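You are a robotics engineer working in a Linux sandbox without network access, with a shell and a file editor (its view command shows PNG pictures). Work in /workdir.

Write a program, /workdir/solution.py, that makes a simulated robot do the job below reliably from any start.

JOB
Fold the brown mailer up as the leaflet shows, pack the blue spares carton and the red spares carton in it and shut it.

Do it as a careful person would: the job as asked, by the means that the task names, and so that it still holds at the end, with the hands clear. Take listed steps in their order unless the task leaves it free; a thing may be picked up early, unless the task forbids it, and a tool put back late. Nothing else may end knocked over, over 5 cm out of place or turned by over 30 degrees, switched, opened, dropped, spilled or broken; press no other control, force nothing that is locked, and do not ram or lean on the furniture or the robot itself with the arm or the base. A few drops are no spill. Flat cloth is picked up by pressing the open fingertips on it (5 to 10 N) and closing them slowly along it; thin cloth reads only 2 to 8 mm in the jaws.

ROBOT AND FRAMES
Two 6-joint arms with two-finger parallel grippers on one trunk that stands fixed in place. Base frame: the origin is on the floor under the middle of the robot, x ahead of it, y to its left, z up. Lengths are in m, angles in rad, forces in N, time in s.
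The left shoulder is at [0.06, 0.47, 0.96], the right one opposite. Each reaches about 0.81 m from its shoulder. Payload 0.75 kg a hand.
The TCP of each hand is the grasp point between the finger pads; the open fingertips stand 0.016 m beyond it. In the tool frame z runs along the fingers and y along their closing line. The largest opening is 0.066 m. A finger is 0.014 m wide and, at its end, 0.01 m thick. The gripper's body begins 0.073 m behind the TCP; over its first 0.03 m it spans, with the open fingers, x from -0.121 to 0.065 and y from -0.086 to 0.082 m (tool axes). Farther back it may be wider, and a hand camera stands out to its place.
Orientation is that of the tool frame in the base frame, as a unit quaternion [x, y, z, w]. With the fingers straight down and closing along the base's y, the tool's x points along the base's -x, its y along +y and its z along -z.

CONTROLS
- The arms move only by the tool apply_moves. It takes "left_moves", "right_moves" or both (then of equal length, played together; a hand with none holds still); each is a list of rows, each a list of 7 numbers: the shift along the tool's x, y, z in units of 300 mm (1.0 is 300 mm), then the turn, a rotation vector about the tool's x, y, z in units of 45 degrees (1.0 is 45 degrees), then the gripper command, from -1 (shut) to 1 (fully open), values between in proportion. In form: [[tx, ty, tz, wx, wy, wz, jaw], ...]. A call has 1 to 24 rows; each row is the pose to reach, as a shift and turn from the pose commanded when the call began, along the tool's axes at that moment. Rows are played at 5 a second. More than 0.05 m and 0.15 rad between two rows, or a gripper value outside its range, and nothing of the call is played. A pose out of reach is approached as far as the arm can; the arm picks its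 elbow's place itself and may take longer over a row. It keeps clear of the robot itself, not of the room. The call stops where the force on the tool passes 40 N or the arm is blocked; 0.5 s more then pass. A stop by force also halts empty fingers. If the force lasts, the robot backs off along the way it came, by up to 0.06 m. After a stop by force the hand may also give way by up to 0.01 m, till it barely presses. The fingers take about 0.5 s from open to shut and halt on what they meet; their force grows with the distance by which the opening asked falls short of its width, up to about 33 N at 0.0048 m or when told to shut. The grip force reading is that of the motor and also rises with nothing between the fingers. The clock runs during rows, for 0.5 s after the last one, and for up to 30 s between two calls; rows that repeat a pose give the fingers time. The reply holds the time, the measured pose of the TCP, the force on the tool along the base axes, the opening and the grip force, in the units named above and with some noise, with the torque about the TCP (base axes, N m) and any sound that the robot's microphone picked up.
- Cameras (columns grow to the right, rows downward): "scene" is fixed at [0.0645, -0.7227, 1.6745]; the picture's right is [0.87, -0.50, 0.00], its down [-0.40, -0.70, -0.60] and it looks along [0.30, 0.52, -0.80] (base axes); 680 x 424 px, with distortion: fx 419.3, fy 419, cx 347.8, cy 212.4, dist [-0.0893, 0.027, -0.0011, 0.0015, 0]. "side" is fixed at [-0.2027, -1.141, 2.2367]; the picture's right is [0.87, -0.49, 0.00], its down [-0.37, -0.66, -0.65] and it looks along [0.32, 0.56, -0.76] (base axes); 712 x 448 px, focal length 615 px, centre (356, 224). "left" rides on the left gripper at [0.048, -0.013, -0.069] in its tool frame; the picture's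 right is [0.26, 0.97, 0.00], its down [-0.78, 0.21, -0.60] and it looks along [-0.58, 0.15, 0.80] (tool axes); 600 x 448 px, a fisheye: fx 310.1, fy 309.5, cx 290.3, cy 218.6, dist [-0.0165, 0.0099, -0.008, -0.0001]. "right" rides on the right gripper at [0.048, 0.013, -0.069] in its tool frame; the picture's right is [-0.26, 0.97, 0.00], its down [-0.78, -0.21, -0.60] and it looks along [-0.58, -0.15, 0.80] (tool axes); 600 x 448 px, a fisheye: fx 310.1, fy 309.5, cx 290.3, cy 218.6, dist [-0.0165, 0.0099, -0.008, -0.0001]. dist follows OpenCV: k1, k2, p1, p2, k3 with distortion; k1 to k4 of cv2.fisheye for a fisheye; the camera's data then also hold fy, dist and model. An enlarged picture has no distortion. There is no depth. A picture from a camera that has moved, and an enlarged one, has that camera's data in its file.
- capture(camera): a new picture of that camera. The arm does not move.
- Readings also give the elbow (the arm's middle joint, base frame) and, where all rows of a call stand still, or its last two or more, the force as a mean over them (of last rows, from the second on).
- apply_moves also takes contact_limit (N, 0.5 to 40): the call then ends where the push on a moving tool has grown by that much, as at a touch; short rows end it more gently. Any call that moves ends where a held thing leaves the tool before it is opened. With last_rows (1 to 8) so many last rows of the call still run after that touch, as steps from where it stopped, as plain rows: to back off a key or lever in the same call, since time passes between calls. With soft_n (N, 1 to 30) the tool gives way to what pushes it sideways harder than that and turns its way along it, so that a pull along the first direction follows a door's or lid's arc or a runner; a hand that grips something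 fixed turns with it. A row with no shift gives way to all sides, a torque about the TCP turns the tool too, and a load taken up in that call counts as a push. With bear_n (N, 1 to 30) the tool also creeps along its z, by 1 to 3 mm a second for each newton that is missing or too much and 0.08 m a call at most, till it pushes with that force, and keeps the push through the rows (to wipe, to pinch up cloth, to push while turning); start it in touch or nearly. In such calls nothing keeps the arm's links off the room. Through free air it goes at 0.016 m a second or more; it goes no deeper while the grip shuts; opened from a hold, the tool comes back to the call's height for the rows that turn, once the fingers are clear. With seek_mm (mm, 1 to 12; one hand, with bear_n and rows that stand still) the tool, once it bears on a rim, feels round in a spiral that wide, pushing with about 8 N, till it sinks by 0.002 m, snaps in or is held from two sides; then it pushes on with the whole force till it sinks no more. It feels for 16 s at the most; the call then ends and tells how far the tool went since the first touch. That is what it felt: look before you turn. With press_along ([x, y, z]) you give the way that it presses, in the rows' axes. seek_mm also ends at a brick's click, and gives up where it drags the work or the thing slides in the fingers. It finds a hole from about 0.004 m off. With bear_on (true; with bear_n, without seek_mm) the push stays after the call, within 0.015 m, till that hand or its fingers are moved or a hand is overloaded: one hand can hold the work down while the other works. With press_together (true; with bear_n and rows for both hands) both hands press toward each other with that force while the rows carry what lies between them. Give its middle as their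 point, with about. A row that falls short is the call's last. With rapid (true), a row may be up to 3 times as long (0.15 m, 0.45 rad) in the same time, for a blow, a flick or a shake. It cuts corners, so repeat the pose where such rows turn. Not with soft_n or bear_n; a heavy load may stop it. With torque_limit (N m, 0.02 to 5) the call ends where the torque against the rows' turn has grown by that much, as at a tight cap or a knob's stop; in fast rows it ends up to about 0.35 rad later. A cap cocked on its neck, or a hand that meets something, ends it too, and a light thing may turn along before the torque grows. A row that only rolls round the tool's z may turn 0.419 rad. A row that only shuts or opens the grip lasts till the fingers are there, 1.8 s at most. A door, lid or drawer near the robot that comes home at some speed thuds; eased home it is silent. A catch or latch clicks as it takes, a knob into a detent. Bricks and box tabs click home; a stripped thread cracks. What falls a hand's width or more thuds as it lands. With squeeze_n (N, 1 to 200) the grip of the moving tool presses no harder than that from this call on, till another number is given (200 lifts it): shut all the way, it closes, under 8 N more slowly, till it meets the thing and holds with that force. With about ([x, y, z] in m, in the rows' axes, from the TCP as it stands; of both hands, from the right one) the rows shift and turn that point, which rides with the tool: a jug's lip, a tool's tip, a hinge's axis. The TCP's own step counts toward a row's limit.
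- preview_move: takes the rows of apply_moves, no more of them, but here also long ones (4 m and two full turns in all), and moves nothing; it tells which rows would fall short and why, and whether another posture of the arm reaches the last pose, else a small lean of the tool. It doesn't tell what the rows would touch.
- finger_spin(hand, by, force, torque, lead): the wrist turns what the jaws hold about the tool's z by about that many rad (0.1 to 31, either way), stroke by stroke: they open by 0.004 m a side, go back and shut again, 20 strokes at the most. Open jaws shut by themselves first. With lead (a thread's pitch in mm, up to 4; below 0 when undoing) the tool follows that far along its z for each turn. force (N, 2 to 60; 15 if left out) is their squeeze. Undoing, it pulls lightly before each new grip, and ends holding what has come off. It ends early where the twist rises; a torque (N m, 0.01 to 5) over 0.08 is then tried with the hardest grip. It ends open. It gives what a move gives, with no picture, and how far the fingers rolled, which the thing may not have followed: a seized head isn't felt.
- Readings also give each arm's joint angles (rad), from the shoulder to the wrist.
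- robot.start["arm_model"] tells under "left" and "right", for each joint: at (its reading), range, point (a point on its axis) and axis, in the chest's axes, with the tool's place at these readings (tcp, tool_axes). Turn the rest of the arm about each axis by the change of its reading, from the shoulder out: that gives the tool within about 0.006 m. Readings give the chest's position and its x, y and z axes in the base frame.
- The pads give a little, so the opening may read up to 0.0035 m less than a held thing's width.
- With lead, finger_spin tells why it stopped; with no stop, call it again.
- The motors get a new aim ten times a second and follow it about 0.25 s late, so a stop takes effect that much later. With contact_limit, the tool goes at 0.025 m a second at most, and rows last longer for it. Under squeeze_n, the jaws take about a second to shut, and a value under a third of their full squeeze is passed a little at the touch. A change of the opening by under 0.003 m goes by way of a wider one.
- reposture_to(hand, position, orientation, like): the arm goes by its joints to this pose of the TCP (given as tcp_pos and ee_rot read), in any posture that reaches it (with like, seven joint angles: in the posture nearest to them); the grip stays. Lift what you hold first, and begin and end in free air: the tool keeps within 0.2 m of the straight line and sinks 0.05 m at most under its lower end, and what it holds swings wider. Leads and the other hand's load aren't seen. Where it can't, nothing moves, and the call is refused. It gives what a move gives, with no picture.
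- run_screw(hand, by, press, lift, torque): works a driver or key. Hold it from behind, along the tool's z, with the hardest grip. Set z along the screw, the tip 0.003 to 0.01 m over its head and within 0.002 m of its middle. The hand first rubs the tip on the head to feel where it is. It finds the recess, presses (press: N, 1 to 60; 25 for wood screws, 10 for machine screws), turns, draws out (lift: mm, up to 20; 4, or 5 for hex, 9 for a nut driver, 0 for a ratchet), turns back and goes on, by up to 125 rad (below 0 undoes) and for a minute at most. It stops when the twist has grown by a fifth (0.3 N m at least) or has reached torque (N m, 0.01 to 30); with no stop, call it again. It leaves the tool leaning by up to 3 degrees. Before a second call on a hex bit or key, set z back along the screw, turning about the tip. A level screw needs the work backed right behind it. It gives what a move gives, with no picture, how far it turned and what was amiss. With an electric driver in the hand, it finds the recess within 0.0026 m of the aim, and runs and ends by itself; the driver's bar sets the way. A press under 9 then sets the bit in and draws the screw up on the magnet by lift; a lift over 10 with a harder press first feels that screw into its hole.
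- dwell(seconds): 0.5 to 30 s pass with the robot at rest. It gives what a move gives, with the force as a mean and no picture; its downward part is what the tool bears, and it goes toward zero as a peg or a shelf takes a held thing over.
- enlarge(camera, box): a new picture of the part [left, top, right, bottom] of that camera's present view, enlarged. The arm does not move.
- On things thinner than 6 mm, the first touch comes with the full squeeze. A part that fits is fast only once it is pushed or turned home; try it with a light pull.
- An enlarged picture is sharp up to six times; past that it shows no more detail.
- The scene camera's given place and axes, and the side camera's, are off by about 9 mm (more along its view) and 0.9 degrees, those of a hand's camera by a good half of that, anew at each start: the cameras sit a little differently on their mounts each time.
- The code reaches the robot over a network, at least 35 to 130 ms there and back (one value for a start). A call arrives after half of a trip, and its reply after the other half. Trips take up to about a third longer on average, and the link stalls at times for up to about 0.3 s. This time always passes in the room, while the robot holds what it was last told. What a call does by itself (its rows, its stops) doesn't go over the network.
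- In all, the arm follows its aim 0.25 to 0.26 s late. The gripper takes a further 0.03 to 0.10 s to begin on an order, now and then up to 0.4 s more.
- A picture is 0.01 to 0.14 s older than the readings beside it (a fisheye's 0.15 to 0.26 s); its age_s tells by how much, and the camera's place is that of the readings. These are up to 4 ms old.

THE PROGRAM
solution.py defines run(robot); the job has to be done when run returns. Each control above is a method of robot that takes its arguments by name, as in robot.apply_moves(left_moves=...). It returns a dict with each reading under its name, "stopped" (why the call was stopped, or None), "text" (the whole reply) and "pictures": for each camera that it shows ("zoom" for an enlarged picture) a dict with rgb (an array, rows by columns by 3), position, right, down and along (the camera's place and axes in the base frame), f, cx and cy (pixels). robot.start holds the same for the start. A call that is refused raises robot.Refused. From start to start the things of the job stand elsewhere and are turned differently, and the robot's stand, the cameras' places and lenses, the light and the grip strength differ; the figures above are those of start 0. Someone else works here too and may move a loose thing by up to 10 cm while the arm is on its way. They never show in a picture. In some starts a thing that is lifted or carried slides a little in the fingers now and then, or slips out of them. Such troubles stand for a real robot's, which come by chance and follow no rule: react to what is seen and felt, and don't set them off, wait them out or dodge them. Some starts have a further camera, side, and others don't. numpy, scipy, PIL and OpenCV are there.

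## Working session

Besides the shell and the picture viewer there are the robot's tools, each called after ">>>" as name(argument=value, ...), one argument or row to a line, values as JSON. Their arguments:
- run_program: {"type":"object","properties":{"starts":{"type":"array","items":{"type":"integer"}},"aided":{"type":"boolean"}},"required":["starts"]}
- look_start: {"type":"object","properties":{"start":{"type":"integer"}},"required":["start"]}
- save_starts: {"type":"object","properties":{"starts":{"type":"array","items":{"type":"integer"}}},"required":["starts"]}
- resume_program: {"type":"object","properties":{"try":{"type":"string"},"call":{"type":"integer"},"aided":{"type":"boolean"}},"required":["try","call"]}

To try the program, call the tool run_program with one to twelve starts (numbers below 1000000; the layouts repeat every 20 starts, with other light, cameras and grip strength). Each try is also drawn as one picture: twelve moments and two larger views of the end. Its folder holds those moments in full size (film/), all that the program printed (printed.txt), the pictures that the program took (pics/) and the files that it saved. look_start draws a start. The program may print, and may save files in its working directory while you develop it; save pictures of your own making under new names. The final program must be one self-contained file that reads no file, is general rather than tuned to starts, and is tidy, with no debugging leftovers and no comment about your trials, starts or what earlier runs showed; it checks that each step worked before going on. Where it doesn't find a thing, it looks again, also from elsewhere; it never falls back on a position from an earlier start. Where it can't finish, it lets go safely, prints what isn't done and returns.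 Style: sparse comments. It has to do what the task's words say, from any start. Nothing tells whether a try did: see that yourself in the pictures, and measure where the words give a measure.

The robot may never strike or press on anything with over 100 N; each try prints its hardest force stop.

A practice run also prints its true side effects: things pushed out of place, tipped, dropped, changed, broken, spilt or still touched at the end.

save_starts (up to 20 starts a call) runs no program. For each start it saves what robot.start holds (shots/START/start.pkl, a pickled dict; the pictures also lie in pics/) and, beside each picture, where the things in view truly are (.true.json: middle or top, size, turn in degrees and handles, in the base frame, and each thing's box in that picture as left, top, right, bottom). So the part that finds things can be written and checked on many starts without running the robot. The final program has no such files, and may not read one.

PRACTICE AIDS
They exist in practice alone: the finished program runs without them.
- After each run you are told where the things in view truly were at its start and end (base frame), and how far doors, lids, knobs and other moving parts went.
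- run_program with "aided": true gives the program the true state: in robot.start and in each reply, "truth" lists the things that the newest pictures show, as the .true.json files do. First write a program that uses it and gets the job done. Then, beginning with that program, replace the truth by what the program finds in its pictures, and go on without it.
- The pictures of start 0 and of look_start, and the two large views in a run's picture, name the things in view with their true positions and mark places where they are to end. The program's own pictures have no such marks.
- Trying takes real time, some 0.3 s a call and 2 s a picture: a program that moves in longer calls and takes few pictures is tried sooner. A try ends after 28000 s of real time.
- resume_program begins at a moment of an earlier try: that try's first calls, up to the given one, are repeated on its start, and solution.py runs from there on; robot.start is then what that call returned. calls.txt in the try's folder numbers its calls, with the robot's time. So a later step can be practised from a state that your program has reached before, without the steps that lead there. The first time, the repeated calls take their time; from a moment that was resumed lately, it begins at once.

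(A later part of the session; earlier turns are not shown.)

```bash
cd /workdir && for r in 046 050 053; do echo == $r; grep -E '^##|CHECK' runs/$r*/log.txt | cut -c1-170; done; cat dev/x1.py
```

```text
== 046
## w03 53 B=62 Lid=13 T=5  | box err -4 4 1.0 tilt 0
## w04 56 B=25  | box err -4 4 1.0 tilt 0
## o04 57 moved [0.2, 1.8, 0.3] [(216, 227)] B=25  | box err -4 2 0.7 tilt 0
CHECKPOINT lift call 58 t 111.2
## w05 61 B=25  | box err -4 2 0.7 tilt 0
## o05 62 moved [-0.0, 0.4, 0.0] [(182, 201)] B=25  | box err -4 1 0.7 tilt 0
CHECKPOINT held call 62 t 120.7
## w06 69 B=25  | box err -3 1 0.7 tilt 0
## w07 73 B=25  | box err -3 1 0.7 tilt 0
## o07 74 moved [1.0, -0.6, 0.3] [(187, 202)] B=25  | box err -4 2 0.4 tilt 0
## w08 79 B=24 F=12  | box err 1 1 2.4 tilt 0
## w09 83 B=24 F=12  | box err 1 1 2.4 tilt 0
## o09 84 moved [4.3, -1.6, 2.3] [(201, 215)] B=24 F=12  | box err -4 3 0.1 tilt 0
## w10 91 B=23 F=12  | box err 5 4 5.1 tilt 0
## w11 95 B=23 F=12  | box err 5 4 5.1 tilt 0
## o11 96 moved [9.2, 1.3, 4.8] [(198, 218)] B=23 F=12  | box err -4 2 0.2 tilt 0
## w12 103 B=23 F=11  | box err 3 3 5.2 tilt 0
## w13 107 B=23 F=11  | box err 3 3 5.2 tilt 0
## o13 108 moved [6.7, 0.8, 4.3] [(177, 207)] B=23 F=11  | box err -4 3 0.9 tilt 0
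== 050
## w12 102 B=147 F=87 Lid=6 lBE=-26 rBE=-26 rFE=-13  | box err -4 2 0.4 tilt 0
## w13 106 lBE=-11 lFE=-13 rBE=-11 rFE=-13  | box err -6 1 1.4 tilt 0
## o13 108 moved [-2.0, -0.9, 0.8] [(271, 382), (258, 358)] back 85.74 lBE=-11 lFE=-13 rBE=-11 rFE=-13  | box err -4 2 0.6 tilt 0
CHECKPOINT back call 108 t 243.7
## w14 115 lBE=-11 lFE=-13 rFE=-13  | box err 5 10 4.0 tilt 0
## o14 117 moved [8.2, 8.2, 3.9] [(237, 346), (235, 324)] back 79.52 lBE=-11 lFE=-13 rFE=-13  | box err -3 2 0.1 tilt 0
CHECKPOINT work call 117 t 267.0
## w15 122 lBE=20 lFE=-13 rBE=-11 rFE=-13  | box err -5 3 1.1 tilt 0
## w16 124 B=93 lBE=95 lFE=-13 lO=-2 rBE=-11 rFE=-13 rO=2  | box err -6 3 1.1 tilt 2
## w17 126 B=93 lBE=96 lFE=-13 lO=-2 rBE=-11 rFE=-13 rO=2  | box err 18 -0 -4.9 tilt 2
## w18 130 B=87 F=86 lFE=-13 rBE=-11 rFE=-13  | box err -3 -1 1.1 tilt 0
## o18 131 moved [1.0, -3.8, 0.6] [(210, 346)] back 87.0 B=87 F=86 lFE=-13 rBE=-11 rFE=-13  | box err -4 3 0.5 tilt 0
## w19 134 F=93 lBE=55 lFE=33 rBE=-11 rFE=-13  | box err -4 3 0.5 tilt 0
## w20 136 F=93 lBE=55 lFE=96 rBE=-11 rFE=-13  | box err -3 3 0.5 tilt 0
## w21 138 F=93 lBE=55 lFE=96 rBE=-11 rFE=-13  | box err -3 -10 2.5 tilt 0
## w22 142 B=86 F=87 lFE=55 rBE=-11 rFE=-13  | box err 1 -9 1.5 tilt 0
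## o22 143 moved [4.4, -12.3, 1.5] [(235, 353)] back 86.0 B=86 F=87 lFE=55 rBE=-11 rFE=-13  | box err -4 3 0.1 tilt 0
## w23 150 lBE=55 lFE=55 rBE=29 rFE=-13  | box err -6 8 0.1 tilt 0
## w24 152 B=92 lBE=55 lFE=55 rBE=91 rFE=-13  | box err -6 8 0.1 tilt 1
## w25 154 B=68 lBE=55 lFE=55 rBE=158 rFE=-13  | box err -6 8 0.1 tilt 0
## w26 158 B=69 F=87 lBE=55 lFE=55 rFE=-13  | box err -6 8 0.1 tilt 0
## o26 159 moved [-0.7, 6.2, -0.6] [(208, 294)] back 69.1 B=69 F=87 lBE=55 lFE=55 rFE=-13  | box err -5 2 0.7 tilt 0
## w27 162 F=93 lBE=55 lFE=55 rBE=90 rFE=33  | box err -4 2 0.7 tilt 0
## w28 164 F=93 lBE=55 lFE=55 rBE=90 rFE=96  | box err -1 3 1.7 tilt 0
## w29 166 F=93 lBE=55 lFE=55 rBE=90 rFE=96  | box err 2 7 2.7 tilt 0
## w30 170 B=69 F=85 lBE=55 lFE=55 rFE=55  | box err 3 7 2.7 tilt 0
## o30 171 moved [7.4, 5.8, 1.8] [(183, 265)] back 69.1 B=69 F=85 lBE=55 lFE=55 rFE=55  | box err -4 1 0.9 tilt 0
CHECKPOINT ears call 171 t 384.5
## w31 174 B=92 lBE=55 lFE=55 rBE=90 rFE=55  | box err -4 1 0.9 tilt 2
## w32 177 B=87 F=85 lBE=55 lFE=55 rFE=55  | box err -5 1 0.9 tilt 0
## o32 178 moved [-0.9, -1.0, -0.1] [(207, 353)] back 87.3 B=87 F=85 lBE=55 lFE=55 rFE=55  | box err -4 2 1.0 tilt 0
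## w33 181 F=93 lBE=55 lFE=55 rBE=90 rFE=55  | box err -3 2 1.0 tilt 1
## w34 184 B=87 F=87 lBE=55 lFE=55 rFE=55  | box err -2 2 1.0 tilt 0
## o34 185 moved [1.5, 0.5, 0.3] [(192, 305)] back 87.3 B=87 F=87 lBE=55 lFE=55 rFE=55  | box err -4 1 0.7 tilt 0
## w35 188 lBE=55 lFE=55 rBE=90 rFE=55  | box err -5 0 0.7 tilt 0
## o35 190 moved [-0.9, -1.8, 0.3] [(240, 346), (229, 314)] back 86.75 lBE=55 lFE=55 rBE=90 rFE=55  | box err -4 2 0.5 tilt 0
CHECKPOINT up call 190 t 422.2
== 053
## o15 120 OK moved [0.1, -0.7, -0.5] B=81 F=87 Lid=4 lBE=-12 lFE=-12 rBE=-12 rFE=-12
## o18 132 OK moved [3.8, -0.4, -1.0] B=76 F=87 Lid=5 T=-3 lBE=93 lFE=-12 rBE=-12 rFE=-12
## o21 142 OK moved [0.2, 0.1, 0.1] B=76 F=72 Lid=6 T=-3 lBE=93 lFE=96 rBE=-12 rFE=-14
## o24 156 OK moved [4.5, 1.6, 1.2] B=71 F=72 Lid=6 T=-3 lBE=96 lFE=99 rBE=93 rFE=-12
## o27 166 OK moved [-0.3, -0.1, -0.1] B=72 F=71 Lid=6 T=-3 lBE=97 lFE=99 rBE=93 rFE=99
## o29 173 OK moved [0.0, 0.1, -0.2] B=87 F=71 Lid=8 T=-3 lBE=99(94) lFE=100 rBE=93 rFE=99
## o31 180 OK moved [-0.0, -0.4, 0.1] B=87 F=88 Lid=8 T=-3 lBE=99(94) lFE=100 rBE=92 rFE=99
## o32 185 OK moved [-0.4, -0.3, 0.1] B=87 F=88 Lid=8 T=-4 lBE=95 lFE=98 rBE=94 rFE=100
CHECKPOINT up call 185 t 423.8
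## o33 189 OK moved [0.1, 0.5, -0.0] B=87 F=88 Lid=9 T=-3 lBE=97 lFE=98 rBE=93 rFE=99
CHECKPOINT held call 189 t 431.5
## o35 197 OK moved [0.3, 1.0, -0.1] B=87 F=88 Lid=8 T=-3 lBE=97(94) lFE=98 rBE=91 rFE=98 rO=18 rTp=4
CHECKPOINT lifted call 197 t 449.5
CHECKPOINT over call 205 t 469.1
## o46 227 OK moved [-7.9, 14.4, 0.3] B=83 F=87 Lid=7 T=-4(0) lBE=94 lFE=97 rBE=92 rFE=98(89) rI=90(37) rO=88(51) rTp=90(56)
CHECKPOINT right call 227 t 487.2
def cal(j):
    for s in SIDES:
        a=j.arm[s]; log(a.name,'dq',np.degrees(a.offsets).round(2).tolist(),'mount',a.mount[:3]*1000,np.degrees(a.mount[3:]),'sag',np.degrees(a.sag).round(2).tolist(),'fr',np.degrees(a.friction).round(2).tolist())
    log('table',j.table*1000,'errs',np.array(j.adjust()),tstr(j))
def run(robot):
    j=begin(robot,Bench); t=_time.time()
    j.find_blank(); j.calibrate(); cal(j); log('real',_time.time()-t)
    j.move({RIGHT:[(j.stand_by(RIGHT,np.array([.4,.1]),.2,out=.3),None,30)]})
    j.drag([(0.345,0.11,0)]); watch(j,'a')
    log(j.survey([(0.2,0,0,0),(0.1,-30,-15,0),(0.1,30,15,0)])); cal(j)
    save(j,'flat')
```

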